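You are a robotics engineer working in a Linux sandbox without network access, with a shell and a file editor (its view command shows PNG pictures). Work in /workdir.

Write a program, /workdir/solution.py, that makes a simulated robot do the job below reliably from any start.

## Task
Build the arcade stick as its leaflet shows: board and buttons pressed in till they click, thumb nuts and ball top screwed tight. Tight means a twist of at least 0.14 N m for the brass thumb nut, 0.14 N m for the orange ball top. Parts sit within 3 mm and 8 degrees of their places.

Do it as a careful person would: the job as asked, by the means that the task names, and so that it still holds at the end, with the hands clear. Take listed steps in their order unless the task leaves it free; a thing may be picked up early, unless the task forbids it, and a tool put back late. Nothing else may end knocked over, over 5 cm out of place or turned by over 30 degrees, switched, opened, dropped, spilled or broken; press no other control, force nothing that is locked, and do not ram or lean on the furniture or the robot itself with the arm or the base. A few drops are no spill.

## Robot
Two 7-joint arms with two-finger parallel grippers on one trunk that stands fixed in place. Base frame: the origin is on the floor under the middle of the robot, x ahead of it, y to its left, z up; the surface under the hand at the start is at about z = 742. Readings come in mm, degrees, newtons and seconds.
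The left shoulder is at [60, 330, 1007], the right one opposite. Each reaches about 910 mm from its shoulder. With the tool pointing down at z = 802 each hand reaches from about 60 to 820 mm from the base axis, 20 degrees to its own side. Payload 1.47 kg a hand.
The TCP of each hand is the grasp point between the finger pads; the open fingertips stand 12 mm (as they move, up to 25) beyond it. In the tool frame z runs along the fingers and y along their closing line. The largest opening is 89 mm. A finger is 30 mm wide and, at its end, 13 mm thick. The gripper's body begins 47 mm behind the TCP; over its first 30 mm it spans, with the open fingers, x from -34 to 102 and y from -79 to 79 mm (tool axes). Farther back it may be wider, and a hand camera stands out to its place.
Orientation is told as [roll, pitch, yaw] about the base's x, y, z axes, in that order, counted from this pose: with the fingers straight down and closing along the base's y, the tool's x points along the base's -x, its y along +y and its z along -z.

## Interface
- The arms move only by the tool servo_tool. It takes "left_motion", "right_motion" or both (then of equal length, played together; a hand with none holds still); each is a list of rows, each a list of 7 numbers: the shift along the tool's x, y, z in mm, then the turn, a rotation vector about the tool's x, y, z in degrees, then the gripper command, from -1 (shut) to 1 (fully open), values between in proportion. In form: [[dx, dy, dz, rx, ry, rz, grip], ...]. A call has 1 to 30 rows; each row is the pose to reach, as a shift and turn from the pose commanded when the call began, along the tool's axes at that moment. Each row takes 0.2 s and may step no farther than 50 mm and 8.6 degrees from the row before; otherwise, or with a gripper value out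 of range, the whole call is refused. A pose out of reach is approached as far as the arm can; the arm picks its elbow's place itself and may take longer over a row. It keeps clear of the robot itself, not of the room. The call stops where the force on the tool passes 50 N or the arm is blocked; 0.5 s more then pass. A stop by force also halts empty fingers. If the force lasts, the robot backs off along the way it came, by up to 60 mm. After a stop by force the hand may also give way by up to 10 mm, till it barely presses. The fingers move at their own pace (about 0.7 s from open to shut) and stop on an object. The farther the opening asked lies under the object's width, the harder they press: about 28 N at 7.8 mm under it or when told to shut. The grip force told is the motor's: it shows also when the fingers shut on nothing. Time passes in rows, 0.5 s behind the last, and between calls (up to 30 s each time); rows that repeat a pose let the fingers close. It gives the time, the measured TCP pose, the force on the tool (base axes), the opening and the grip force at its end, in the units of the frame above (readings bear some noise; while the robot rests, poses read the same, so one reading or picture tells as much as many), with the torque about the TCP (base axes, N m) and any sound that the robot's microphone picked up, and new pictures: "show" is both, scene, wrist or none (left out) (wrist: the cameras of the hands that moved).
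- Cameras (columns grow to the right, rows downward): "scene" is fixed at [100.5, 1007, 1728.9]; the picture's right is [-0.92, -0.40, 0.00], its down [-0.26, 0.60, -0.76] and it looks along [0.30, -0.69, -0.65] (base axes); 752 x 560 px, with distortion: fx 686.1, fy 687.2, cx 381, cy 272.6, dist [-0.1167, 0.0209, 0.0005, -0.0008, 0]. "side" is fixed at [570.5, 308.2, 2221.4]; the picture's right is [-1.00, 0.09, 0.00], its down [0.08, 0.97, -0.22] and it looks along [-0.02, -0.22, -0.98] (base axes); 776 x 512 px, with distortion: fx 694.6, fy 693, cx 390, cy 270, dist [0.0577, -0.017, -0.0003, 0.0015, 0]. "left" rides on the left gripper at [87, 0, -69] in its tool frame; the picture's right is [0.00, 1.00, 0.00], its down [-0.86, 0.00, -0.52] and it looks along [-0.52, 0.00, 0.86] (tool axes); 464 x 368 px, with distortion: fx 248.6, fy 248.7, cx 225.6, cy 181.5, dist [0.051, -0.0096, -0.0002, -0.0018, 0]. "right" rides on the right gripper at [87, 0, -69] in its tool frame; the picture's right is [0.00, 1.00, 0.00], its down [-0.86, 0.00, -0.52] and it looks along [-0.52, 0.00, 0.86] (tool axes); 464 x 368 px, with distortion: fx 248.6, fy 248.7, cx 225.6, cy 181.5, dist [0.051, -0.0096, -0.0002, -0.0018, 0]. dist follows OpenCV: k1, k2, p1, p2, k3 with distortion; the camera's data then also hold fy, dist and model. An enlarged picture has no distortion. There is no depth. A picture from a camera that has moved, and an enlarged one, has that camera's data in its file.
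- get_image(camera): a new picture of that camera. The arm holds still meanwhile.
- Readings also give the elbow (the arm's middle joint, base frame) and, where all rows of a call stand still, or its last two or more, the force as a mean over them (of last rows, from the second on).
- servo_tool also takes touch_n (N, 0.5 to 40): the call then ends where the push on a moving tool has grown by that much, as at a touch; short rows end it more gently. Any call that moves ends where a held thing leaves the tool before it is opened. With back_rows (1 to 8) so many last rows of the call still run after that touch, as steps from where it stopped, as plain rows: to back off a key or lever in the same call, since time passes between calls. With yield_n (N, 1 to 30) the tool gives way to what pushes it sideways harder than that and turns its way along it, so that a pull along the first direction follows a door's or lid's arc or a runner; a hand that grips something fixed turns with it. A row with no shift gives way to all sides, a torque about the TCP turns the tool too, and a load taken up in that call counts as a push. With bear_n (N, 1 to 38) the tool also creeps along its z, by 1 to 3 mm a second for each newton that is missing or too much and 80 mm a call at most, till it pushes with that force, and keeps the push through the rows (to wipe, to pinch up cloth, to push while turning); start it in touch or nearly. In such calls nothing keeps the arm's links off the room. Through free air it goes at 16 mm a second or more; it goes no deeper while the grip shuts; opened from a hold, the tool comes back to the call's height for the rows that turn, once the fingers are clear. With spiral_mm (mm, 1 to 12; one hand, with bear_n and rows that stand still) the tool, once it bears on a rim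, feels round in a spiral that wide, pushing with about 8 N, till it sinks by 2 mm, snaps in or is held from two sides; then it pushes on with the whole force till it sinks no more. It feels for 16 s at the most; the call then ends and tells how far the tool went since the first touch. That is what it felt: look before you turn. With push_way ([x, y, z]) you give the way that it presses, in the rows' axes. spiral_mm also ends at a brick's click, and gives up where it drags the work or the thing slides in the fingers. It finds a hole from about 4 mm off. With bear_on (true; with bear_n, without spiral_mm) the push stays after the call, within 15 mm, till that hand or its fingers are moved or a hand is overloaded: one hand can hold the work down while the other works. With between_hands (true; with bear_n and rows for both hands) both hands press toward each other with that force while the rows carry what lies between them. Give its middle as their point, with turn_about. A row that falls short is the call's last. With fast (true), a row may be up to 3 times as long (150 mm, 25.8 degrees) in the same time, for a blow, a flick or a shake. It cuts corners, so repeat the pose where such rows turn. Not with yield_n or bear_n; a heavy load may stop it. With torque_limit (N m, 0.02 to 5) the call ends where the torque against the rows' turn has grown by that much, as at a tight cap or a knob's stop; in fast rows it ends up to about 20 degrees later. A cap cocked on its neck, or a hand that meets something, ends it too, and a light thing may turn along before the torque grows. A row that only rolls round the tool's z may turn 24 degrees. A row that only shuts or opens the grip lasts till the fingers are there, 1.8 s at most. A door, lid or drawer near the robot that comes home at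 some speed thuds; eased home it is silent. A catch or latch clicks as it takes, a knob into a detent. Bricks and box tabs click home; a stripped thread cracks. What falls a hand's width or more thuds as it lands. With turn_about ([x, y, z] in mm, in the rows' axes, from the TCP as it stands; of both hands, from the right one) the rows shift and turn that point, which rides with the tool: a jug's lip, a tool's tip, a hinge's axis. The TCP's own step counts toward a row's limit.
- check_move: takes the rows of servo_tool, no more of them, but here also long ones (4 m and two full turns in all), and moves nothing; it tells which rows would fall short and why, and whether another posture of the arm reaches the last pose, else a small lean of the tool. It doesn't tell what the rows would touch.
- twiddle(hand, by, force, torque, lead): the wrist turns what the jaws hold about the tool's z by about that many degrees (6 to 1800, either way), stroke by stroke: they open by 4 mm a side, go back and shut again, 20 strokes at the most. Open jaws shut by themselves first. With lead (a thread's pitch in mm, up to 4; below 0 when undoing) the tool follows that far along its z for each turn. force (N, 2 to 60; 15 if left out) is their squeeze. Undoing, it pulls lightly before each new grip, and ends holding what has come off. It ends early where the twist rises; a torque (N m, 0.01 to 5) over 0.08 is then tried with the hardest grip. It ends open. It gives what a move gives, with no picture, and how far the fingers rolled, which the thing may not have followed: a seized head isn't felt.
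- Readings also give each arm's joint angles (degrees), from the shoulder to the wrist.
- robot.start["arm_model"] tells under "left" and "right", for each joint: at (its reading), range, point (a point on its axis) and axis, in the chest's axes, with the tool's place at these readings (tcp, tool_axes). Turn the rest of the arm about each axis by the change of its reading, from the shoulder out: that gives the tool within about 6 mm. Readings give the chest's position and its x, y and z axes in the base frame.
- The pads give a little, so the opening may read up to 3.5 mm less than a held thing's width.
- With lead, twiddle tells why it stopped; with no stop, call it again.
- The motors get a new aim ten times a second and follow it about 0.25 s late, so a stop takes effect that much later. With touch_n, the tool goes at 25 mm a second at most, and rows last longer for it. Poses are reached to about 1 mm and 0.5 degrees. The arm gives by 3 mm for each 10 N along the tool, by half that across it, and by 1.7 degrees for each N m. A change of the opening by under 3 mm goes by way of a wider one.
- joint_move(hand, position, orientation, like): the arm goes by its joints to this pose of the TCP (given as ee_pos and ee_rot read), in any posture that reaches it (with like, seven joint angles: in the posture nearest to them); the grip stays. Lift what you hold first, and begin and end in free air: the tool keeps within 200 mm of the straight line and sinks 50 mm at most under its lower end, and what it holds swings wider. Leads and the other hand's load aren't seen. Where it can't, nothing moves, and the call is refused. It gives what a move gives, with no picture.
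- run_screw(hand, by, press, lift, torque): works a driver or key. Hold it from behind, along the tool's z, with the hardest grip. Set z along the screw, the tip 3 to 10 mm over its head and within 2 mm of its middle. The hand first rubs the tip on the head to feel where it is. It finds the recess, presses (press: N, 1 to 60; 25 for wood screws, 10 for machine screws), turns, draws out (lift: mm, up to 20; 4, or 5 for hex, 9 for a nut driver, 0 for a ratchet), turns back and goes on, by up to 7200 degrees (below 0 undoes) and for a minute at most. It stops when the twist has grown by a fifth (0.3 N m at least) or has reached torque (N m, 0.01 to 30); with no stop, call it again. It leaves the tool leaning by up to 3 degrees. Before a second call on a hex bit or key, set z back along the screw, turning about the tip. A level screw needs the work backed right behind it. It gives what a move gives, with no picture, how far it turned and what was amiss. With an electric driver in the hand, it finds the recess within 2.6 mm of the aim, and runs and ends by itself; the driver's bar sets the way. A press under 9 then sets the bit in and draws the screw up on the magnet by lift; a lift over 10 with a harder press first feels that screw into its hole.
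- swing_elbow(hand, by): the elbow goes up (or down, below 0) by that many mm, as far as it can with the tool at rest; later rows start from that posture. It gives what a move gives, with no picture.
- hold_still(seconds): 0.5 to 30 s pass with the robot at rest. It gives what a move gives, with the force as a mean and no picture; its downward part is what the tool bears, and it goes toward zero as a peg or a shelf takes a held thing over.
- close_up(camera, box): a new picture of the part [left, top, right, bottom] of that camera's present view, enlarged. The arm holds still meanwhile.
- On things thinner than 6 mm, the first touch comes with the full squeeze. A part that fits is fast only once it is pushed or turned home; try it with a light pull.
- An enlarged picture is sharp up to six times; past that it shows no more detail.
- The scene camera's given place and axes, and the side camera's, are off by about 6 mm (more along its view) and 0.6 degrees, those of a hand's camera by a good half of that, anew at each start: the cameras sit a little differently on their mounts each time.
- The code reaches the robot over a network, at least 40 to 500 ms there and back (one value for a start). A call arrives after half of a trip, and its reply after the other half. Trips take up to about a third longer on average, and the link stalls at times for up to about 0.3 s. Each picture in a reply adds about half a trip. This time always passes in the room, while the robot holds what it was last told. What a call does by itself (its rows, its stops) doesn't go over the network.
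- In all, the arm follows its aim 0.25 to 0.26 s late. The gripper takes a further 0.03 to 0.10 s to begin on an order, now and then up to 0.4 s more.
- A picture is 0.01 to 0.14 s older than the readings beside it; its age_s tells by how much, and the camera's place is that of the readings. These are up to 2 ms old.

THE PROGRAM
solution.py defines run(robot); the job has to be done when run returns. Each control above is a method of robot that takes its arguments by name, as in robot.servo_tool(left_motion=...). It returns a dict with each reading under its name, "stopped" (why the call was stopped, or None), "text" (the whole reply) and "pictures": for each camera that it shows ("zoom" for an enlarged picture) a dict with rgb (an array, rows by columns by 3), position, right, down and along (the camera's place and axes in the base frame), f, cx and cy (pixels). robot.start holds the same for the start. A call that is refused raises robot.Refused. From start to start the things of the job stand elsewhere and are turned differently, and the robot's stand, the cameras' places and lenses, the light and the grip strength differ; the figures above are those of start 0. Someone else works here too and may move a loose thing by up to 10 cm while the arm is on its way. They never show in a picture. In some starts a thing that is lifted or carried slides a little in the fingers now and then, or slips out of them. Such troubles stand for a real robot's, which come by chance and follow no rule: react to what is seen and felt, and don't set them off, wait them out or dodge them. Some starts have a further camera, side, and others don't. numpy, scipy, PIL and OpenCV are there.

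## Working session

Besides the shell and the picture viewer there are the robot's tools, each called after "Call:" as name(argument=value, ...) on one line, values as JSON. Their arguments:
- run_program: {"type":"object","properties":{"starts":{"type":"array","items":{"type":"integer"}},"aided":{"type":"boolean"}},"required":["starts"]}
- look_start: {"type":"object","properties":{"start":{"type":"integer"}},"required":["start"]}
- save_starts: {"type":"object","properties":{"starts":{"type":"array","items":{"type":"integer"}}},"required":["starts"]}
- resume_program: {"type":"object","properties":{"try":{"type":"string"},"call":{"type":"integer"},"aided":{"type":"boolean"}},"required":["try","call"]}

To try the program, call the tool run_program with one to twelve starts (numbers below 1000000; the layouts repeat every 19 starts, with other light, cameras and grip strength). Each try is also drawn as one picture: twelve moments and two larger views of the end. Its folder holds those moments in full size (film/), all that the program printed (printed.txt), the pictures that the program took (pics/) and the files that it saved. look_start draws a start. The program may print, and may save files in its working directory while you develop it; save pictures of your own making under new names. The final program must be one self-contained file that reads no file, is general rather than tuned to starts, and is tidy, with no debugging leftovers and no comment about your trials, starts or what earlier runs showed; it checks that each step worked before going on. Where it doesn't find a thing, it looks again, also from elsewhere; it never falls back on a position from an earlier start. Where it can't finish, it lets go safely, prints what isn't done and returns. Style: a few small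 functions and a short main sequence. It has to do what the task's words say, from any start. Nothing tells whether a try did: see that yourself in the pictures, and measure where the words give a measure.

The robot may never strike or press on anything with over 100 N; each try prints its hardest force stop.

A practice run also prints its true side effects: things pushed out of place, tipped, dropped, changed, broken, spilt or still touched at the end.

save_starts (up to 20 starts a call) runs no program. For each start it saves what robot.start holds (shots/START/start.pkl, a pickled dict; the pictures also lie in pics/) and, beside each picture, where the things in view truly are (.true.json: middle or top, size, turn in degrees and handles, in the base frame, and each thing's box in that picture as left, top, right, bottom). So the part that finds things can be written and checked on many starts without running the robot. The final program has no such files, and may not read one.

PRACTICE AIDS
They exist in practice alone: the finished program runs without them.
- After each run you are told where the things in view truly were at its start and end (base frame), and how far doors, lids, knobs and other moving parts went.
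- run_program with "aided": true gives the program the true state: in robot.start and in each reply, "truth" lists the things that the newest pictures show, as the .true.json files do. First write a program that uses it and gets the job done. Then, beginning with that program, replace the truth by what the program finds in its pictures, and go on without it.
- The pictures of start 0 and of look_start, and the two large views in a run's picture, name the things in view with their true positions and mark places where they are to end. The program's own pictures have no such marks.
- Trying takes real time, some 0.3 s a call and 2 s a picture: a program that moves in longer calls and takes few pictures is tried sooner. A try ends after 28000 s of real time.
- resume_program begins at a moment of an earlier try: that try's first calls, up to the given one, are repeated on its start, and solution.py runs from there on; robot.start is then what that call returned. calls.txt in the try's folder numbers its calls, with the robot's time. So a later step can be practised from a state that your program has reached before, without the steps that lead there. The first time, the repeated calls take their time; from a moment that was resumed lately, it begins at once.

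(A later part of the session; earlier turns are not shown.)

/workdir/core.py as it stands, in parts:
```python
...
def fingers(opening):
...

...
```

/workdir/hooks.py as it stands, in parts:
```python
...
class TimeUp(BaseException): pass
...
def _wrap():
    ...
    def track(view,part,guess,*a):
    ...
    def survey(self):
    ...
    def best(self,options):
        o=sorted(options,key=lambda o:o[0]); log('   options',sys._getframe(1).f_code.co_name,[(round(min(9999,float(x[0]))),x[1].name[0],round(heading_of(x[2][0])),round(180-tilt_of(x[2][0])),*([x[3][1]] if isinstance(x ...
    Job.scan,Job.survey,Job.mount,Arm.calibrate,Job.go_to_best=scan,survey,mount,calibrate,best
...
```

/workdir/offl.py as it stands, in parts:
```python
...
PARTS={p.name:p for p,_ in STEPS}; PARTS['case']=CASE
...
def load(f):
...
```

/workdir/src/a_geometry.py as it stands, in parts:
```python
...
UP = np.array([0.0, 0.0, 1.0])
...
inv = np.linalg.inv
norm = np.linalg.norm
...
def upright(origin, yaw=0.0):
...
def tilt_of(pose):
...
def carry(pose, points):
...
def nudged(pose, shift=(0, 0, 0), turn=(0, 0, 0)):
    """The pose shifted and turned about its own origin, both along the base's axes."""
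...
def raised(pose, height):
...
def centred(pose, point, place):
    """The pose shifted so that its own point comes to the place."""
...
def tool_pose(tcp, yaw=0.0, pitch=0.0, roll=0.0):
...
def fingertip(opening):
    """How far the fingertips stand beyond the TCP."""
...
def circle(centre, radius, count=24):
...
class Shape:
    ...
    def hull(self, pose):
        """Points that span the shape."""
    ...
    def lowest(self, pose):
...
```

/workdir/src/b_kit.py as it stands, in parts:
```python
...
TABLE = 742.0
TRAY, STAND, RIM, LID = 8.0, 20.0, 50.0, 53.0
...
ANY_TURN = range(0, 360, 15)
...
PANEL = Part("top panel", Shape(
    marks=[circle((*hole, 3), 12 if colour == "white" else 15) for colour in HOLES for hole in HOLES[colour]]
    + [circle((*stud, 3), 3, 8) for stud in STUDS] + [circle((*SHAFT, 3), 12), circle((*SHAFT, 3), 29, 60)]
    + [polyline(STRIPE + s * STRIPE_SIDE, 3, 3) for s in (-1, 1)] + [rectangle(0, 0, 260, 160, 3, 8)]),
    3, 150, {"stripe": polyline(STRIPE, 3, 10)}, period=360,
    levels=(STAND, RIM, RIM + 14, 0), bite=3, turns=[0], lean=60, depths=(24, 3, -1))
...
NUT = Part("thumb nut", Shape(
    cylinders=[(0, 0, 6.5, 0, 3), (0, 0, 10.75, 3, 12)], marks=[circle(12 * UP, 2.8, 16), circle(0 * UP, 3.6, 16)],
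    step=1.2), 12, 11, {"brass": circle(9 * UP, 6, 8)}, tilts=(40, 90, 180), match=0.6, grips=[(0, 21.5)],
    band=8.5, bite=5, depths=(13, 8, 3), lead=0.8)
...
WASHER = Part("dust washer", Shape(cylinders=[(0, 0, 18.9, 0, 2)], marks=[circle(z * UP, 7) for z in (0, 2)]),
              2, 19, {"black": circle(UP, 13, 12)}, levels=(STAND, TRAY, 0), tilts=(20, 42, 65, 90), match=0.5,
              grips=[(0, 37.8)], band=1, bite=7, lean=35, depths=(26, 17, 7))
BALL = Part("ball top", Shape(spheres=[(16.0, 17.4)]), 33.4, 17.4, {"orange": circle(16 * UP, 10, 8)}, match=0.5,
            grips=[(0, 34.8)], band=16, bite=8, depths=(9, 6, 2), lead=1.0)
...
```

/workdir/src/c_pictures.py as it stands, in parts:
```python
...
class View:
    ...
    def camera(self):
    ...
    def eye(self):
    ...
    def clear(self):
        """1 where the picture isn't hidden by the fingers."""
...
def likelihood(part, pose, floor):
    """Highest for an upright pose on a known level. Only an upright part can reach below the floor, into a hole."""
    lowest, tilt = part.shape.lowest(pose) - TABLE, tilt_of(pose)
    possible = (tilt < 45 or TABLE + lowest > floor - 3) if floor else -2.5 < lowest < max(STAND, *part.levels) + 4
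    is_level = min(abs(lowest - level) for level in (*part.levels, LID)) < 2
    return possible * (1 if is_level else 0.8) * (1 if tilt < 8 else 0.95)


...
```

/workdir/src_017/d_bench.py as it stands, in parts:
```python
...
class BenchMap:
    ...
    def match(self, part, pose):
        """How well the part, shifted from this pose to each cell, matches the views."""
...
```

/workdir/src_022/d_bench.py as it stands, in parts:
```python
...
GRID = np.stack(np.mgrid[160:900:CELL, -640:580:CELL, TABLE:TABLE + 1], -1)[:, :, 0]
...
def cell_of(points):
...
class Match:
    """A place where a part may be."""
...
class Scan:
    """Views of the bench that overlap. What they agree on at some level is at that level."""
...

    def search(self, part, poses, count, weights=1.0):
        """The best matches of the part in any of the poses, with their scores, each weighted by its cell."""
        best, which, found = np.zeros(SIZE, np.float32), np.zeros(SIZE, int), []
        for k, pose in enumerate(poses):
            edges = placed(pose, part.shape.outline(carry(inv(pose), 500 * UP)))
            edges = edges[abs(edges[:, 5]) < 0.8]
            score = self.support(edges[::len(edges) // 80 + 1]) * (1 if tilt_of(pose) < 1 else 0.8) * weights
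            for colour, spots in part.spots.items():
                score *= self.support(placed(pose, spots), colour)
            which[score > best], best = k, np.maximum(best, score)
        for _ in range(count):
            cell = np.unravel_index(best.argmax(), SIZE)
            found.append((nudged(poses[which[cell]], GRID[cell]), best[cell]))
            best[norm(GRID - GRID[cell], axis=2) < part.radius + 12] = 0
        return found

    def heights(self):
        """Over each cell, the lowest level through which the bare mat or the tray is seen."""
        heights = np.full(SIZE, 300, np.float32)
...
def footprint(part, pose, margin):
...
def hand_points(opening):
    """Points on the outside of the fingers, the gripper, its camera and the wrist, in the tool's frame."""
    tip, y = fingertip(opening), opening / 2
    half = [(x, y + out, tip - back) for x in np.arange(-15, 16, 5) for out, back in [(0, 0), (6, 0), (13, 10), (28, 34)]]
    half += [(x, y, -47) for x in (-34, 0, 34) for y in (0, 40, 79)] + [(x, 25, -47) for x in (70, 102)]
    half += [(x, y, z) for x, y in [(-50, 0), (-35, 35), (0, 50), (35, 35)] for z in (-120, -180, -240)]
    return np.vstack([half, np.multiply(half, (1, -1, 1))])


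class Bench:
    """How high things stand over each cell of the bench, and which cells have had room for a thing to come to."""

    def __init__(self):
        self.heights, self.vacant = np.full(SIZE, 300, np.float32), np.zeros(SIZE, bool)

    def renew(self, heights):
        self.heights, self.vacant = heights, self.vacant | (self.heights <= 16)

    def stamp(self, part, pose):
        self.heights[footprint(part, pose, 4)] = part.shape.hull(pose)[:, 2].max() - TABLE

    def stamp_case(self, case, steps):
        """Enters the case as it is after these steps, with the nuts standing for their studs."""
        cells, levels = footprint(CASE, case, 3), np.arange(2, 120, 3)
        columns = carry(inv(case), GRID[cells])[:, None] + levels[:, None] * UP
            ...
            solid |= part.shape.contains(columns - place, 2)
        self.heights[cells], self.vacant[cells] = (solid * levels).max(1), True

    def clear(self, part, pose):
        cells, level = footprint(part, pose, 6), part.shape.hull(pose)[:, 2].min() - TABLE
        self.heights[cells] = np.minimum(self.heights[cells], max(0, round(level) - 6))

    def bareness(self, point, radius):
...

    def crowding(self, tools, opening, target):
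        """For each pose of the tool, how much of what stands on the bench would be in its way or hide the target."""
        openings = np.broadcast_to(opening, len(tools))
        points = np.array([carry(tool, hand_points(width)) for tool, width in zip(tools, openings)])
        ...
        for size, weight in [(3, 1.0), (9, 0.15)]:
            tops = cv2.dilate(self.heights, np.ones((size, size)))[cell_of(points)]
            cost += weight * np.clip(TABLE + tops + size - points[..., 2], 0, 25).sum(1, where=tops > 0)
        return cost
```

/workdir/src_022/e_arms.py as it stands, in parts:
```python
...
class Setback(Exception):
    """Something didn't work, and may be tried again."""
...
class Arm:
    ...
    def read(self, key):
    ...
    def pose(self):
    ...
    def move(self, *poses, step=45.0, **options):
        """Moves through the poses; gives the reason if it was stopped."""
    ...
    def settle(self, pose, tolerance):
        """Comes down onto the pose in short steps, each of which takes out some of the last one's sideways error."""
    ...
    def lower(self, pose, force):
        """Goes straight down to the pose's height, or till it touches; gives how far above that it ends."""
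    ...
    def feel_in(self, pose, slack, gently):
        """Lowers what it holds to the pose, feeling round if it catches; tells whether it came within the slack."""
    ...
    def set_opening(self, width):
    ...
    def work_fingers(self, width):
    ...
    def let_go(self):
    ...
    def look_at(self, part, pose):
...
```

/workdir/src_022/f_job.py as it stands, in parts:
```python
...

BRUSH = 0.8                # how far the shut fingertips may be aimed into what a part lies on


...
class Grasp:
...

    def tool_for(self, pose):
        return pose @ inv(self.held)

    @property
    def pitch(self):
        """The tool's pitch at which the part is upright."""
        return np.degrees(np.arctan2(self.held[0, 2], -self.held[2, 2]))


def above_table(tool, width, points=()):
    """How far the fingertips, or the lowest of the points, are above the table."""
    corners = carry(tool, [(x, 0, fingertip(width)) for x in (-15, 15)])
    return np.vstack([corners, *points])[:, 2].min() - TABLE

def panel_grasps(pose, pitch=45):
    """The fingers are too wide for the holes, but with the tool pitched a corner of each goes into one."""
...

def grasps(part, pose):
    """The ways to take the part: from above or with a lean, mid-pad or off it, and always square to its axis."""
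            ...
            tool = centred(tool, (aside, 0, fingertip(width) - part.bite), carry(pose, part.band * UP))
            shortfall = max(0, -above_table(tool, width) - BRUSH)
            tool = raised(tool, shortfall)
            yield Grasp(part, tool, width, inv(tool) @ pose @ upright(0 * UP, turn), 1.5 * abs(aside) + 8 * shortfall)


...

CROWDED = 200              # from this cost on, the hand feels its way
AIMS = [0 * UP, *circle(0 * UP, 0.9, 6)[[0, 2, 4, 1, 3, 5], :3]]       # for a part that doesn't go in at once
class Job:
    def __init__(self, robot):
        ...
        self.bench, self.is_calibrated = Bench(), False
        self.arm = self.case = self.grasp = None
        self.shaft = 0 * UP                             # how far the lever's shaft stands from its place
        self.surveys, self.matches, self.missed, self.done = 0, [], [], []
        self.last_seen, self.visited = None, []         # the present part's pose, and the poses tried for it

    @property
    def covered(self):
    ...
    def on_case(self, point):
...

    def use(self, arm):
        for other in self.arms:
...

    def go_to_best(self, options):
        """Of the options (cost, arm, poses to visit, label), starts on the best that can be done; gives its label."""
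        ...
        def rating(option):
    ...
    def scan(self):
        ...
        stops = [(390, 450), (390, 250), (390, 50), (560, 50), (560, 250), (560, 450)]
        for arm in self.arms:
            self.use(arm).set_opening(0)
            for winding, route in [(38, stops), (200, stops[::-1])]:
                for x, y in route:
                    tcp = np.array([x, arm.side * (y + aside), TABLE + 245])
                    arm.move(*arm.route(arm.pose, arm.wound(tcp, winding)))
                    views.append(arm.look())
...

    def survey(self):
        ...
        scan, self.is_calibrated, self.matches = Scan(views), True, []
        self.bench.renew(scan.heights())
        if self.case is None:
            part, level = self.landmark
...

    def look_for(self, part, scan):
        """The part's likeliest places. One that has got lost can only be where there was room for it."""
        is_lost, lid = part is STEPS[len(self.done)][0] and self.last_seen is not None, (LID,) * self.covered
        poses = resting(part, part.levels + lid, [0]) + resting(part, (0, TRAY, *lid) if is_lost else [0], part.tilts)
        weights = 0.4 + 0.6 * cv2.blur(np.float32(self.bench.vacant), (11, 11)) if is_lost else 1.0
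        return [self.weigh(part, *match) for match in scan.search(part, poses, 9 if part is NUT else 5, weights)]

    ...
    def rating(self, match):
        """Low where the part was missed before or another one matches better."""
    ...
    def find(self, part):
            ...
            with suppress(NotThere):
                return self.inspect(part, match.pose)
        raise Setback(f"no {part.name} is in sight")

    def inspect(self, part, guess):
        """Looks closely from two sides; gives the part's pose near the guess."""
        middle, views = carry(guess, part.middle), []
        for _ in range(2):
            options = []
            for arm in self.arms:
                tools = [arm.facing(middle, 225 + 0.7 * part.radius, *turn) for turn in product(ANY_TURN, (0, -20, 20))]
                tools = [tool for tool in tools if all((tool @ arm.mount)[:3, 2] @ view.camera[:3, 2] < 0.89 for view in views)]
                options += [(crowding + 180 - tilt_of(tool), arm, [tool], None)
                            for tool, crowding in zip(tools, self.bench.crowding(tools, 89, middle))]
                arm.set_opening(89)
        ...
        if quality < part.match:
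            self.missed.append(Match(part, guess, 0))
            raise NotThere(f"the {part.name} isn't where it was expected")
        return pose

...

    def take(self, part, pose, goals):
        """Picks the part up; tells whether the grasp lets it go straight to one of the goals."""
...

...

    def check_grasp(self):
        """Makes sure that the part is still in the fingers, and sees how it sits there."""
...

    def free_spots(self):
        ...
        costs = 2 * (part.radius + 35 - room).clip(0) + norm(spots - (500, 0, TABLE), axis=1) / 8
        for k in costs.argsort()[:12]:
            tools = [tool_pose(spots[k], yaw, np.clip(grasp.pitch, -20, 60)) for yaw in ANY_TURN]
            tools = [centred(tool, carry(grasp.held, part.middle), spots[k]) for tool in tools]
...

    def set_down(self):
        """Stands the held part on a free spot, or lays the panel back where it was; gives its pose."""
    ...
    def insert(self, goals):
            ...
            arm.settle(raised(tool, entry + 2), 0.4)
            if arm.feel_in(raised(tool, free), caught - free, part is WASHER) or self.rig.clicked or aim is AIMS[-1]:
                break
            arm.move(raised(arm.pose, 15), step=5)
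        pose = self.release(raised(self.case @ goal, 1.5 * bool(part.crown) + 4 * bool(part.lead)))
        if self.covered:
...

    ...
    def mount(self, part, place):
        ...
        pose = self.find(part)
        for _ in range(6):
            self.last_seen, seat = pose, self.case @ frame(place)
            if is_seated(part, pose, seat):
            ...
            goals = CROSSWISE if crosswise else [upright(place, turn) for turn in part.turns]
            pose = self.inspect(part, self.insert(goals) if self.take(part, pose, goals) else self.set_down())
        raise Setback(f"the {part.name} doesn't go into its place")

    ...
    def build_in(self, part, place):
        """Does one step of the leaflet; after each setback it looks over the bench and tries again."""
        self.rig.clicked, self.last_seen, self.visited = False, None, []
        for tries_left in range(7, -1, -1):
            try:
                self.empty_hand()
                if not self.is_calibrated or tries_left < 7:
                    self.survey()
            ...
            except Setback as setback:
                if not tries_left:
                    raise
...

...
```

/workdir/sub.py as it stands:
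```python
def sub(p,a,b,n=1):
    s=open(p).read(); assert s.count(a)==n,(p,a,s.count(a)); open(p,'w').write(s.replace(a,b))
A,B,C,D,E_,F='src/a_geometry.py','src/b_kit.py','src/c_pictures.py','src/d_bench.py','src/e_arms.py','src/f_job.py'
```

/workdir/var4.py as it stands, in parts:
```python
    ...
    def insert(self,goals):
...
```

```bash
cd /workdir && cat > ed6.py <<'E'
exec(open('sub.py').read())
# --- bench
sub(D,'''    def search(self, part, poses, count, weights=1.0):
        """The best matches of the part in any of the poses, with their scores, each weighted by its cell."""
        best, which, found = np.zeros(SIZE, np.float32), np.zeros(SIZE, int), []
''','''    def scores(self, part, poses):
        """For each cell, how well the part matches there in the best of the poses, and which one that is."""
        best, which = np.zeros(SIZE, np.float32), np.zeros(SIZE, int)
''')
sub(D,''' else 0.8) * weights
''',''' else 0.8)
''')
sub(D,'''np.maximum(best, score)
        for _ in range(count):
''','''np.maximum(best, score)
        return best, which

    def search(self, part, poses, count, discount=0.0):
        """The best matches of the part in any of the poses, with their scores less the discount for their cells."""
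        (best, which), found = self.scores(part, poses), []
        best -= discount
        for _ in range(count):
''')
sub(D,'''    half += [(x, y, -47) for x in (-34, 0, 34) for y in (0, 40, 79)] + [(x, 25, -47) for x in (70, 102)]
''','''    half += [(x, y, z) for x, z in [(-34, -77), (-34, -47), (0, -47), (34, -47)] for y in (10, 33, 56, 79)]
    half += [(x, y, -47) for x in (56, 79, 102) for y in (8, 25)]
''')
s=open(D).read(); a=s.index('class Bench'); b=s.index('    def stamp(self')
s=s[:a]+'''class Bench:
    """How high things stand over each cell of the bench, and where parts have been taken from."""

    def __init__(self):
        self.heights, self.emptied, self.stands = np.full(SIZE, 300, np.float32), np.zeros(SIZE, bool), np.zeros(SIZE, bool)

    def renew(self, heights):
        """The stands are of the tray's wood, so the pictures don't show their height."""
        self.heights = np.where(self.stands, heights.clip(STAND + 8), heights)

'''+s[b:]
open(D,'w').write(s)
sub(D,'self.heights[cells], self.vacant[cells] = (solid * levels).max(1), True','self.heights[cells] = (solid * levels).max(1)')
sub(D,'''        cells, level = footprint(part, pose, 6), part.shape.hull(pose)[:, 2].min() - TABLE
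        self.heights[cells] = np.minimum(self.heights[cells], max(0, round(level) - 6))
''','''        cells, level = footprint(part, pose, 6), part.shape.lowest(pose) - TABLE
        self.heights[cells] = np.minimum(self.heights[cells], max(0, round(level) - 6))
        self.emptied |= footprint(part, pose, 20)
        self.stands |= norm(GRID + STAND * UP - pose[:3, 3], axis=2) < 11 * (level == STAND)
''')
sub(D,'''    def crowding(self, tools, opening, target):
        """For each pose of the tool, how much of what stands on the bench would be in its way or hide the target."""
''','''    def way_out(self, point, radius, floor):
        """The short shift that brings a circle round the point farthest from what stands above the floor."""
        def clutter(shift):
            rings = np.vstack([circle(point + share * shift, radius + 10) for share in (0.5, 1, 1.5)])
            return (self.heights[cell_of(rings)] - floor).clip(0, 20).sum()

        return min(circle(0 * UP, 30, 12)[:, :3], key=clutter)

    def crowding(self, tools, opening, target, floor=0.0):
        """For each pose of the tool, how much of what stands above the floor would be in its way or hide the target."""
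''')
sub(D,'where=tops > 0','where=tops > floor')
# --- grasps
sub(F,'''BRUSH = 0.8                # how far the shut fingertips may be aimed into what a part lies on
''','''BRUSH = 2.0                # how far the shut fingertips may be aimed into what a part lies on
PITCHES = (-20, 65)        # between these the hand clears the mat
''')
sub(F,'''-self.held[2, 2]))
''','''-self.held[2, 2]))

    @property
    def lean_left(self):
        """How far from upright the part must be set down."""
        return abs(self.pitch - np.clip(self.pitch, *PITCHES))
''')
sub(F,'def grasps(part, pose):','def grasps(part, pose, floor):')
sub(F,'''            shortfall = max(0, -above_table(tool, width) - BRUSH)
            tool = raised(tool, shortfall)
            yield Grasp(part, tool, width, inv(tool) @ pose @ upright(0 * UP, turn), 1.5 * abs(aside) + 8 * shortfall)
''','''            shortfall = max(0, floor - above_table(tool, width))
            risk = 1.5 * abs(aside) + shortfall + 20 * max(0, shortfall + 1 - part.bite - min(3, part.height / 4))
            tool = raised(tool, max(0, shortfall - BRUSH))
            yield Grasp(part, tool, width, inv(tool) @ pose @ upright(0 * UP, turn), risk)
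''')
sub(F,'np.clip(grasp.pitch, -20, 60)','np.clip(grasp.pitch, *PITCHES)')
sub(F,'costs.argsort()[:12]','costs.argsort()[:24]')
# --- job
sub(F,'''        self.arm = self.case = self.grasp = None
''','''        self.arm = self.case = self.grasp = self.first_scan = None
''')
sub(F,'''        self.last_seen, self.visited = None, []         # the present part's pose, and the poses tried for it
''','''        self.last_seen, self.visited = None, []         # the present part's pose, and the poses tried for it
        self.balked = []                                # the tool's poses in which the fingers didn't get hold of it
''')
sub(F,'''    def use(self, arm):''','''    def floor_under(self, part, pose):
        """The level of what is round the part: the mat, the tray or the lid."""
        if self.covered and self.on_case(carry(pose, part.middle)):
            return LID
        return TRAY * (part.shape.lowest(pose) > TABLE + TRAY - 2.5)

    def use(self, arm):''')
sub(F,'''        self.bench.renew(scan.heights())
''','''        self.first_scan = self.first_scan or scan
        self.bench.renew(scan.heights())
''')
sub(F,'''One that has got lost can only be where there was room for it.''','''One that has got lost isn't likely where something looked like it before.''')
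sub(F,'''        weights = 0.4 + 0.6 * cv2.blur(np.float32(self.bench.vacant), (11, 11)) if is_lost else 1.0
''','''        before = cv2.dilate(self.first_scan.scores(part, poses)[0], None) * ~self.bench.emptied if is_lost else 0
''')
sub(F,'9 if part is NUT else 5, weights)','9 if part is NUT else 5, 0.6 * before)')
sub(F,'''                return self.inspect(part, match.pose)
''','''                return self.inspect(part, match.pose)
            self.missed.append(match)
''')
sub(F,'''            self.missed.append(Match(part, guess, 0))
''','')
sub(F,'''        """Looks closely from two sides; gives the part's pose near the guess."""
        middle, views = carry(guess, part.middle), []
        for _ in range(2):
''','''        """Looks closely from two sides, or all round a loose ball; gives the part's pose near the guess."""
        middle, views = carry(guess, part.middle), []
        count, likeness = (3, 0.72) if part is BALL and middle[2] < TABLE + 80 else (2, 0.89)
        for _ in range(count):
''')
sub(F,'''                tools = [tool for tool in tools if all((tool @ arm.mount)[:3, 2] @ view.camera[:3, 2] < 0.89 for view in views)]
''','''                tools = [tool for tool in tools
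                         if all((tool @ arm.mount)[:3, 2] @ view.camera[:3, 2] < likeness for view in views)]
''')
s=open(F).read(); a=s.index('    def take(self'); b=s.index('    def check_grasp')
s=s[:a]+'''    def advance(self, part, pose, goals):
        """Brings the part to one of the goals, or to where it is easier to take; gives the pose in which it is left."""
        self.bench.clear(part, pose)
        grasp, direct = self.go_to_best(self.ways_to_take(part, pose, goals))
        if self.take(grasp, pose):
            self.balked = []
            return self.insert(goals) if direct else self.set_down()
        self.balked.append(grasp.tool)
        return pose if len(self.balked) < 2 or part is PANEL else self.drag(part, pose)

    def ways_to_take(self, part, pose, goals):
        """Options labelled with a grasp, and with whether it lets the part go straight to one of the goals."""
        floor = self.floor_under(part, pose)
        ways = list(panel_grasps(pose) if part is PANEL else grasps(part, pose, floor))
        costs = self.bench.crowding([way.tool for way in ways], [way.opening for way in ways], carry(pose, part.middle), floor)
        for (grasp, cost), arm in product(zip(ways, costs), self.arms):
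            cost += grasp.risk + 80 * sum(abs(tool[:3, 1] @ grasp.tool[:3, 1]) > 0.7 for tool in self.balked)
            path = [raised(grasp.tool, 45), grasp.tool]
            if abs(grasp.pitch) < part.lean:
                for end in sorted((grasp.tool_for(self.case @ goal) for goal in goals), key=arm.strain)[:2]:
                    yield cost, arm, [*path, end], (grasp, True)
            if part is not PANEL:
                yield cost + 60 + 5 * grasp.lean_left + 180 - tilt_of(grasp.tool), arm, path, (grasp, False)

    def take(self, grasp, pose):
        """Has a last look at the part, and picks it up; tells whether it came up with the fingers."""
        arm, part = self.arm, grasp.part
        arm.work_fingers(grasp.opening)
        seen, quality = track(arm.look_at(part, pose), part, pose)
        if quality < 0.8 * part.match:
            raise Setback(f"the {part.name} has moved")
        tool = nudged(grasp.tool, (seen - pose)[:3, 3])
        arm.settle(raised(tool, part.bite + min(12, part.height - part.band) + 4), 1.0)
        if arm.lower(tool, 4) > part.bite:
            return False
        if self.rig.reply["stopped"]:
            arm.move(raised(arm.pose, max(0, fingertip(grasp.width) - fingertip(arm.opening) - BRUSH)))
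        arm.work_fingers(0)
        grasp.held = inv(arm.pose) @ tool @ grasp.held
        if not 3 < arm.opening < grasp.width + 8 or arm.move(raised(arm.pose, 30), step=10, touch_n=12):
            arm.let_go()
            return False
        self.grasp = grasp
        self.check_grasp()
        return True

    def drag(self, part, pose):
        """Slides a part that is hemmed in towards more room, with the shut fingertips on its top; gives its pose."""
        floor, top = self.floor_under(part, pose), np.r_[carry(pose, part.middle)[:2], part.shape.hull(pose)[:, 2].max()]
        shift, self.balked = self.bench.way_out(top, part.radius, floor), []
        tools = [centred(tool_pose(top, yaw, pitch), (-pitch / 2, 0, fingertip(0)), top)
                 for yaw, pitch in product(ANY_TURN, (0, 30))]
        self.touch(tools, self.bench.crowding(tools, 0, top, floor), 8, 3)
        self.arm.move(nudged(self.arm.pose, shift), step=3, bear_n=4)
        self.arm.move(raised(self.arm.pose, 25), step=8)
        return nudged(pose, 0.7 * shift)

    def touch(self, tools, costs, height, force):
        """Comes down with shut fingers from the height over one of the poses, till they push with the force."""
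        for arm in self.arms:
            arm.set_opening(0)
        tool = self.go_to_best([(cost, arm, [raised(tool, 35), tool], tool)
                                for arm in self.arms for tool, cost in zip(tools, costs)])
        self.arm.settle(raised(tool, height), 1.0)
        self.arm.lower(raised(tool, -8), force)

'''+s[b:]
open(F,'w').write(s)
sub(F,'''    def tool_for(self, pose):
        return pose @ inv(self.held)
''','''    def tool_for(self, pose):
        return pose @ inv(self.held)

    @property
    def opening(self):
        """With which the fingers come down."""
        return self.width + (8 if self.part is PANEL else 14)
''')
sub(F,'''                for arm in self.arms:
                    arm.set_opening(0)
                tool = self.go_to_best([(0, arm, [raised(tool, 35), tool], tool) for arm, tool in product(self.arms, tools)])
                self.arm.settle(raised(tool, min(part.depths[1], 10) + 3), 1.0)
                self.arm.lower(raised(tool, -8), force)
''','''                self.touch(tools, np.zeros(len(tools)), min(part.depths[1], 10) + 3, force)
''')
sub(F,'''            if arm.feel_in(raised(tool, free), caught - free, part is WASHER) or self.rig.clicked or aim is AIMS[-1]:
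                break
            arm.move(raised(arm.pose, 15), step=5)
''','''            if arm.feel_in(raised(tool, free), caught - free, part is WASHER) or self.rig.clicked:
                break
            arm.move(raised(arm.pose, 15), step=5)
        else:
            raise Setback(f"the {part.name} doesn't go in")
''')
sub(F,'''        for _ in range(6):
            self.last_seen, seat''','''        for _ in range(9):
            self.last_seen, seat''')
sub(F,'self.inspect(part, self.insert(goals) if self.take(part, pose, goals) else self.set_down())','self.inspect(part, self.advance(part, pose, goals))')
sub(F,'''self.rig.clicked, self.last_seen, self.visited = False, None, []
        for tries_left in range(7, -1, -1):''','''self.rig.clicked, self.last_seen, self.visited, self.balked = False, None, [], []
        for tries in range(TRIES):''')
sub(F,'or tries_left < 7:','or tries:')
sub(F,'if not tries_left:','if tries == TRIES - 1:')
sub(F,'''CROWDED = 200 ''','''TRIES = 10                 # for each step of the leaflet
CROWDED = 200 ''')
E
python3 ed6.py && sed -i "s/o=sorted(options,key=lambda o:o\[0\]); log/options=list(options); o=sorted(options,key=lambda o:o[0]); log/" hooks.py && cat > t17.py <<'E'
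exec(open('offl.py').read())
from multiprocessing import Pool
def job_for(K,done):
    j=Job.__new__(Job); j.bench=Bench(); j.case=K['case']; j.done=STEPS[:done]; j.last_seen=None; j.missed=[]; j.matches=[]; return j
def go(a):
    global STEPS
    run,st,ks,name=a; S=STEPS; out=''
    if run=='022':
        order=[0,1,2] if st in (0,1,2) else [0,2,3,4,5,6] if st in (3,4,6,10) else [0,2,17,18,19] if st in (7,8,9) else [0,2,7,9,13,15]
        STEPS=[S[k] for k in order]+[x for k,x in enumerate(S) if k not in order]
    F=sorted(glob.glob(f'runs/{run}_start{st}/k*_survey0.pkl')); K=survey(F[0]); j=job_for(K,0); j.first_scan=Scan(K['views'])
    for k in ks:
        K=survey(F[k]); j.done=STEPS[:K['done']]; j.case=K['case']; j.last_seen=np.eye(4)
        for f in sorted(glob.glob(f'runs/{run}_start{st}/k*_take_*.pkl')):
            if f<F[k]: T=pickle.load(open(f,'rb')); j.bench.clear(PARTS[T['part']],T['pose'])
        scan=Scan(K['views']); j.bench.renew(scan.heights()); part=STEPS[K['done']][0]; t=time.process_time()
        j.matches=j.look_for(part,scan); M=sorted(j.matches,key=lambda m:-j.rating(m))[:4]
        out+=f'{st}/{F[k][-16:-12]} {part.name} {time.process_time()-t:.0f}s '+str([(m.middle.round().astype(int).tolist(),round(tilt_of(m.pose)),round(float(m.score),2)) for m in M])+'\n'
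    STEPS=S; return out
for r in Pool(2).imap(go,[('021',50,[1],''),('022',0,[1,4,-1],''),('022',2,[4],''),('022',1,[1,3,4],''),('021',53,[1],''),('022',15,[-3],''),('022',8,[3],''),('022',7,[2,-1],'')]): print(r,end='',flush=True)
E
time OMP_NUM_THREADS=1 OPENBLAS_NUM_THREADS=1 python3 t17.py
```

```text
50/k008 lever unit 40s [([510, 48, 791], 0, 0.47), ([520, -4, 778], 90, 0.33), ([450, 60, 791], 0, 0.3), ([502, -506, 791], 0, 0.23)]
0/k008 lever unit 41s [([512, -104, 791], 0, 0.38), ([602, 8, 778], 90, 0.36), ([550, -8, 783], 0, 0.35), ([480, -18, 783], 0, 0.33)]
0/k028 lever unit 20s [([606, 78, 770], 90, 0.39), ([512, -104, 791], 0, 0.37), ([724, 182, 770], 90, 0.34), ([490, -12, 791], 0, 0.32)]
0/k052 top panel 15s [([384, 78, 794], 0, 0.27), ([396, 244, 764], 0, 0.09), ([370, -106, 808], 0, 0.06), ([720, 22, 808], 0, 0.04)]
2/k021 lever unit 40s [([502, -50, 791], 0, 0.44), ([552, 24, 770], 90, 0.38), ([546, -94, 783], 0, 0.31), ([494, 6, 791], 0, 0.29)]
1/k008 lever unit 35s [([520, -46, 770], 90, 0.49), ([442, -78, 791], 0, 0.37), ([432, -12, 783], 0, 0.31), ([524, 6, 791], 0, 0.31)]
1/k020 lever unit 18s [([540, -58, 783], 0, 0.75), ([440, -74, 791], 0, 0.39), ([494, -84, 783], 0, 0.36), ([600, -54, 783], 0, 0.34)]
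1/k025 lever unit 21s [([522, -30, 783], 0, 0.75), ([488, -102, 770], 90, 0.4), ([440, -74, 791], 0, 0.37), ([618, -38, 778], 90, 0.33)]
53/k138 dust washer 41s [([432, 26, 751], 0, 0.58), ([250, 18, 814], 90, 0.37), ([202, 52, 760], 65, 0.27), ([202, 16, 760], 65, 0.27)]
15/k070 white button 37s [([482, -218, 760], 140, 0.57), ([638, -200, 756], 90, 0.38), ([328, -260, 811], 0, 0.36), ([638, -172, 756], 90, 0.35)]
8/k047 sleeve 32s [([482, 12, 748], 90, 0.53), ([350, -262, 801], 90, 0.25), ([814, 188, 757], 0, 0.2), ([356, -244, 801], 90, 0.19)]
7/k036 dust washer 42s [([548, 188, 751], 0, 0.51), ([354, -220, 796], 0, 0.32), ([362, -190, 814], 90, 0.27), ([390, -220, 796], 0, 0.26)]
7/k097 ball top 4s [([404, 42, 767], 0, 0.68), ([372, -52, 812], 0, 0.09), ([706, -230, 767], 0, 0.06), ([720, -266, 759], 0, 0.05)]
real	3m44.218s
user	6m24.838s
sys	0m44.938s
```

```bash
cd /workdir && wc -l src/*.py && cat t17.py && cat var4.py && cat hooks.py
```

```text
  178 src/a_geometry.py
  127 src/b_kit.py
  233 src/c_pictures.py
  164 src/d_bench.py
  235 src/e_arms.py
  473 src/f_job.py
 1410 total
exec(open('offl.py').read())
from multiprocessing import Pool
def job_for(K,done):
    j=Job.__new__(Job); j.bench=Bench(); j.case=K['case']; j.done=STEPS[:done]; j.last_seen=None; j.missed=[]; j.matches=[]; return j
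def go(a):
    global STEPS
    run,st,ks,name=a; S=STEPS; out=''
    if run=='022':
        order=[0,1,2] if st in (0,1,2) else [0,2,3,4,5,6] if st in (3,4,6,10) else [0,2,17,18,19] if st in (7,8,9) else [0,2,7,9,13,15]
        STEPS=[S[k] for k in order]+[x for k,x in enumerate(S) if k not in order]
    F=sorted(glob.glob(f'runs/{run}_start{st}/k*_survey0.pkl')); K=survey(F[0]); j=job_for(K,0); j.first_scan=Scan(K['views'])
    for k in ks:
        K=survey(F[k]); j.done=STEPS[:K['done']]; j.case=K['case']; j.last_seen=np.eye(4)
        for f in sorted(glob.glob(f'runs/{run}_start{st}/k*_take_*.pkl')):
            if f<F[k]: T=pickle.load(open(f,'rb')); j.bench.clear(PARTS[T['part']],T['pose'])
        scan=Scan(K['views']); j.bench.renew(scan.heights()); part=STEPS[K['done']][0]; t=time.process_time()
        j.matches=j.look_for(part,scan); M=sorted(j.matches,key=lambda m:-j.rating(m))[:4]
        out+=f'{st}/{F[k][-16:-12]} {part.name} {time.process_time()-t:.0f}s '+str([(m.middle.round().astype(int).tolist(),round(tilt_of(m.pose)),round(float(m.score),2)) for m in M])+'\n'
    STEPS=S; return out
for r in Pool(2).imap(go,[('021',50,[1],''),('022',0,[1,4,-1],''),('022',2,[4],''),('022',1,[1,3,4],''),('021',53,[1],''),('022',15,[-3],''),('022',8,[3],''),('022',7,[2,-1],'')]): print(r,end='',flush=True)
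def variant(s,robot):
    global STEPS
    LIMIT[0]=4500
    rng=np.random.default_rng(s+100); S=STEPS
    if s in (0,1,2): order,drops=[0,1,2],{0:3,1:2,2:1}
    elif s in (3,4,6,10): order,drops=[0,2,3,4,5,6],{2:1,3:1,4:1,5:1}
    elif s in (7,8,9): order,drops=[0,2,17,18,19],{2:1,3:2,4:1}
    else: order,drops=[0,2,7,9,13,15],{2:1,3:1,4:1,5:1}
    STEPS=[S[k] for k in order]+[x for k,x in enumerate(S) if k not in order]
    ins0,build0,survey0,screw0=Job.insert,Job.build_in,Job.survey,Job.screw
    Job.screw=lambda self,part,pose,place: screw0(self,part,pose,place) if part is BALL else None
    def insert(self,goals):
        key,arm=len(self.done),self.arm
        if drops.get(key,0)>0:
            drops[key]-=1; target=(self.case@goals[0])[:3,3]; h=rng.uniform(15,110)
            way=unit((target-arm.pose[:3,3])*(1,1,0))*rng.uniform(0,60)*(h>60); a=rng.uniform(0,6.28)
            tilt=rng.uniform(5,35)*(0.3 if self.grasp.part is PANEL else 1)*(1 if h>50 else 0.4)
            arm.move(raised(arm.pose,h),nudged(raised(arm.pose,h),way,tilt*np.array([np.cos(a),np.sin(a),0])))
            log('DROP',self.grasp.part.name,P(arm.pose@self.grasp.held))
            arm.work_fingers(arm.opening+10); arm.work_fingers(0)
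        elif self.grasp.part is WASHER and s in (7,8): self.shaft=self.shaft; goals=[nudged(g,(1.0,0.8,0) if s==7 else (-0.3,1.5,0)) for g in goals]
        return ins0(self,goals)
    Job.insert=insert
    n=[0]
    def survey(self):
        n[0]+=1
        if n[0]>5: raise KeyError('enough')
        survey0(self)
    Job.survey=survey
    def build_in(self,part,place):
        if len(self.done)>=len(order): raise Setback('the test is over')
        n[0]=0 if part in (LEVER,WASHER,BOARD) else 2
        try: build0(self,part,place)
        except Exception as e:
            log(traceback.format_exc()); print('skipped',len(self.done),part.name,repr(e)[:80])
            if part is PANEL or self.case is None: raise Setback('given up')
            self.done.append((part,place))
    Job.build_in=build_in


# ======== development hooks
import time, pickle, traceback, sys
np.set_printoptions(suppress=True,linewidth=200,precision=1)
LOG=open('log.txt','w'); T0=time.time(); NK=[0]; RIG=[None]; LIMIT=[9000]; JOB=[None]
class TimeUp(BaseException): pass
def log(*a): print(*a,file=LOG,flush=True)
def P(pose): return f'{pose[:3,3].round(2).tolist()} yaw {yaw_of(pose):.1f} tilt {tilt_of(pose):.1f}'
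def extra(r): return ' | '.join(l for l in r['text'].split('\n') if not re.match(r'(left|right)_|chest|t:|(left|right) joints|stops so far',l))
def draw(v,E=None,s=1.0):
    im=v.rgb.copy()
    if E is not None and len(E):
      for u,w in v.project(E[:,:3]):
        if abs(u)<3000 and abs(w)<3000: cv2.circle(im,(int(u*16),int(w*16)),12,(255,0,255),-1,cv2.LINE_AA,4)
    return im[...,::-1]
def pack(v): return dict(rgb=cv2.imencode('.jpg',v.rgb,[cv2.IMWRITE_JPEG_QUALITY,96,cv2.IMWRITE_JPEG_SAMPLING_FACTOR,cv2.IMWRITE_JPEG_SAMPLING_FACTOR_444])[1],f=v.f,centre=v.centre,tool=v.tool,opening=v.opening,arm=v.arm.name,mount=v.arm.mount,gains=v.arm.gains)
def keep(tag,views,part,guess,pose,q,**more):
    NK[0]+=1; name=f'k{NK[0]:03d}_{tag}_{part.name.split()[0]}'
    cv2.imwrite(name+'.jpg',np.hstack([draw(v,placed(pose,v.outline(part.shape,pose))) for v in views]))
    pickle.dump(dict(views=[pack(v) for v in views],part=part.name,guess=guess,pose=pose,q=q,**more),open(name+'.pkl','wb'))
    c=JOB[0].case if JOB[0] else None
    rel=f' in case {(inv(c)@pose)[:3,3].round(1).tolist()}' if c is not None and JOB[0].on_case(pose[:3,3]+5*UP) else ''
    log(f'  {name} q {q:.2f} {P(pose)} moved {(pose-guess)[:3,3].round(2).tolist()}{rel}')
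def _wrap():
    global identify,track,free_fits
    ask0,id0,track0,bf0,init0=Rig.ask,identify,track,free_fits,Setback.__init__
    def ask(self,control,**a):
        if time.time()-T0>LIMIT[0]: raise TimeUp()
        RIG[0]=self; r=ask0(self,control,**a)
        if control=='close_up': return r
        if control=='check_move':
            if 'every row' not in r['text']: log('    check',list(a)[0][:5],r['text'][:230].replace('\n',' '))
            return r
        h=a.get('hand') or list(a)[0].split('_')[0]; who='<'.join(f.name for f in traceback.extract_stack()[-2:-8:-1] if f.name not in('call','play','move','ask','best','<genexpr>'))
        log(f"    t{r['t']:.0f} [{time.time()-T0:.0f}] {h[0]} {who[:34]} {r[h+'_ee_pos']} {r[h+'_ee_rot']} F{r[h+'_force']} o{r[h+'_opening']} j{np.round(r[h+'_joint angles']).astype(int).tolist()} {extra(r)}")
        return r
    Rig.ask=ask
    def identify(views,part,guess,floor):
        pose,q=id0(views,part,guess,floor); keep('id',views,part,guess,pose,q,floor=floor); return pose,q
    def track(view,part,guess,*a):
        pose,q=track0(view,part,guess,*a); keep(sys._getframe(1).f_code.co_name,[view],part,guess,pose,q); return pose,q
    def free_fits(views,part,guesses,floor=0):
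        fits=bf0(views,part,guesses,floor); pose,q=max(fits,key=lambda f:f[1])
        if sys._getframe(1).f_code.co_name=='check_grasp': log(f'      free q {q:.2f} {P(pose)} moved {(pose-guesses[0])[:3,3].round(2).tolist()}')
        return fits
    def init(self,*a): log('SETBACK',*a); init0(self,*a)
    Setback.__init__=init
    scan0,survey0,mount0,cal0,best0=Job.scan,Job.survey,Job.mount,Arm.calibrate,Job.go_to_best
    def scan(self):
        JOB[0]=self; views=scan0(self); NK[0]+=1; self.sname=f'k{NK[0]:03d}_survey'; pickle.dump(dict(views=[pack(v) for v in views]),open(self.sname+'0.pkl','wb')); return views
    def survey(self):
        try: survey0(self)
        finally:
            if self.is_calibrated:
                pickle.dump(dict(mounts={a.name:a.mount for a in self.arms},case=self.case,done=len(self.done)),open(self.sname+'1.pkl','wb'))
                cv2.imwrite(self.sname+'.png',cv2.applyColorMap(np.uint8(np.sqrt(self.bench.heights.clip(0,300)/300)*255),cv2.COLORMAP_TURBO)[::-1,::-1])
                for part in dict.fromkeys(m.part for m in self.matches): log(' found',part.name,[(m.pose[:3,3].round().astype(int).tolist(),round(tilt_of(m.pose)),round(float(m.score),2)) for m in self.matches if m.part is part])
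    def mount(self,part,place):
        log(f'STEP {len(self.done)} {part.name} {place} t{self.rig.reply["t"]:.0f} [{time.time()-T0:.0f}] cpu {time.process_time():.0f}'); mount0(self,part,place); log('DONE',part.name,'case',P(self.case))
    def calibrate(self,panel):
        m=self.mount; log('calibrate',self.name,P(panel)); look0=self.look; V=[]
        self.look=lambda *a:(V.append(look0(*a)),V[-1])[1]
        p=panel
        try: p=cal0(self,panel)
        finally:
            del self.look
            if V: keep('cal',V,PANEL,panel,p,0,mount0=m)
        log('calibrated',P(p),'mount',(inv(m)@self.mount)[:3,3],turn_of(inv(m)@self.mount)); return p
    def best(self,options):
        options=list(options); o=sorted(options,key=lambda o:o[0]); log('   options',sys._getframe(1).f_code.co_name,[(round(min(9999,float(x[0]))),x[1].name[0],round(heading_of(x[2][0])),round(180-tilt_of(x[2][0])),*([x[3][1]] if isinstance(x[3],tuple) else [])) for x in o[:4]]); return best0(self,options)
    Job.scan,Job.survey,Job.mount,Arm.calibrate,Job.go_to_best=scan,survey,mount,calibrate,best
_wrap()
_run=run
def run(robot):
    s=min(range(19),key=lambda k:norm(np.subtract(LAYOUTS[k],robot.start['left_ee_pos']))); log('layout',s)
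    variant(s,robot)
    try: _run(robot)
    except TimeUp: log('TIME UP'); print('time up at step',len(JOB[0].done))
    except Exception: log(traceback.format_exc()); print(traceback.format_exc()[-400:])
    log(f'END t{RIG[0].reply["t"]:.0f} [{time.time()-T0:.0f}] cpu {time.process_time():.0f}')
def variant(s,robot): pass
```

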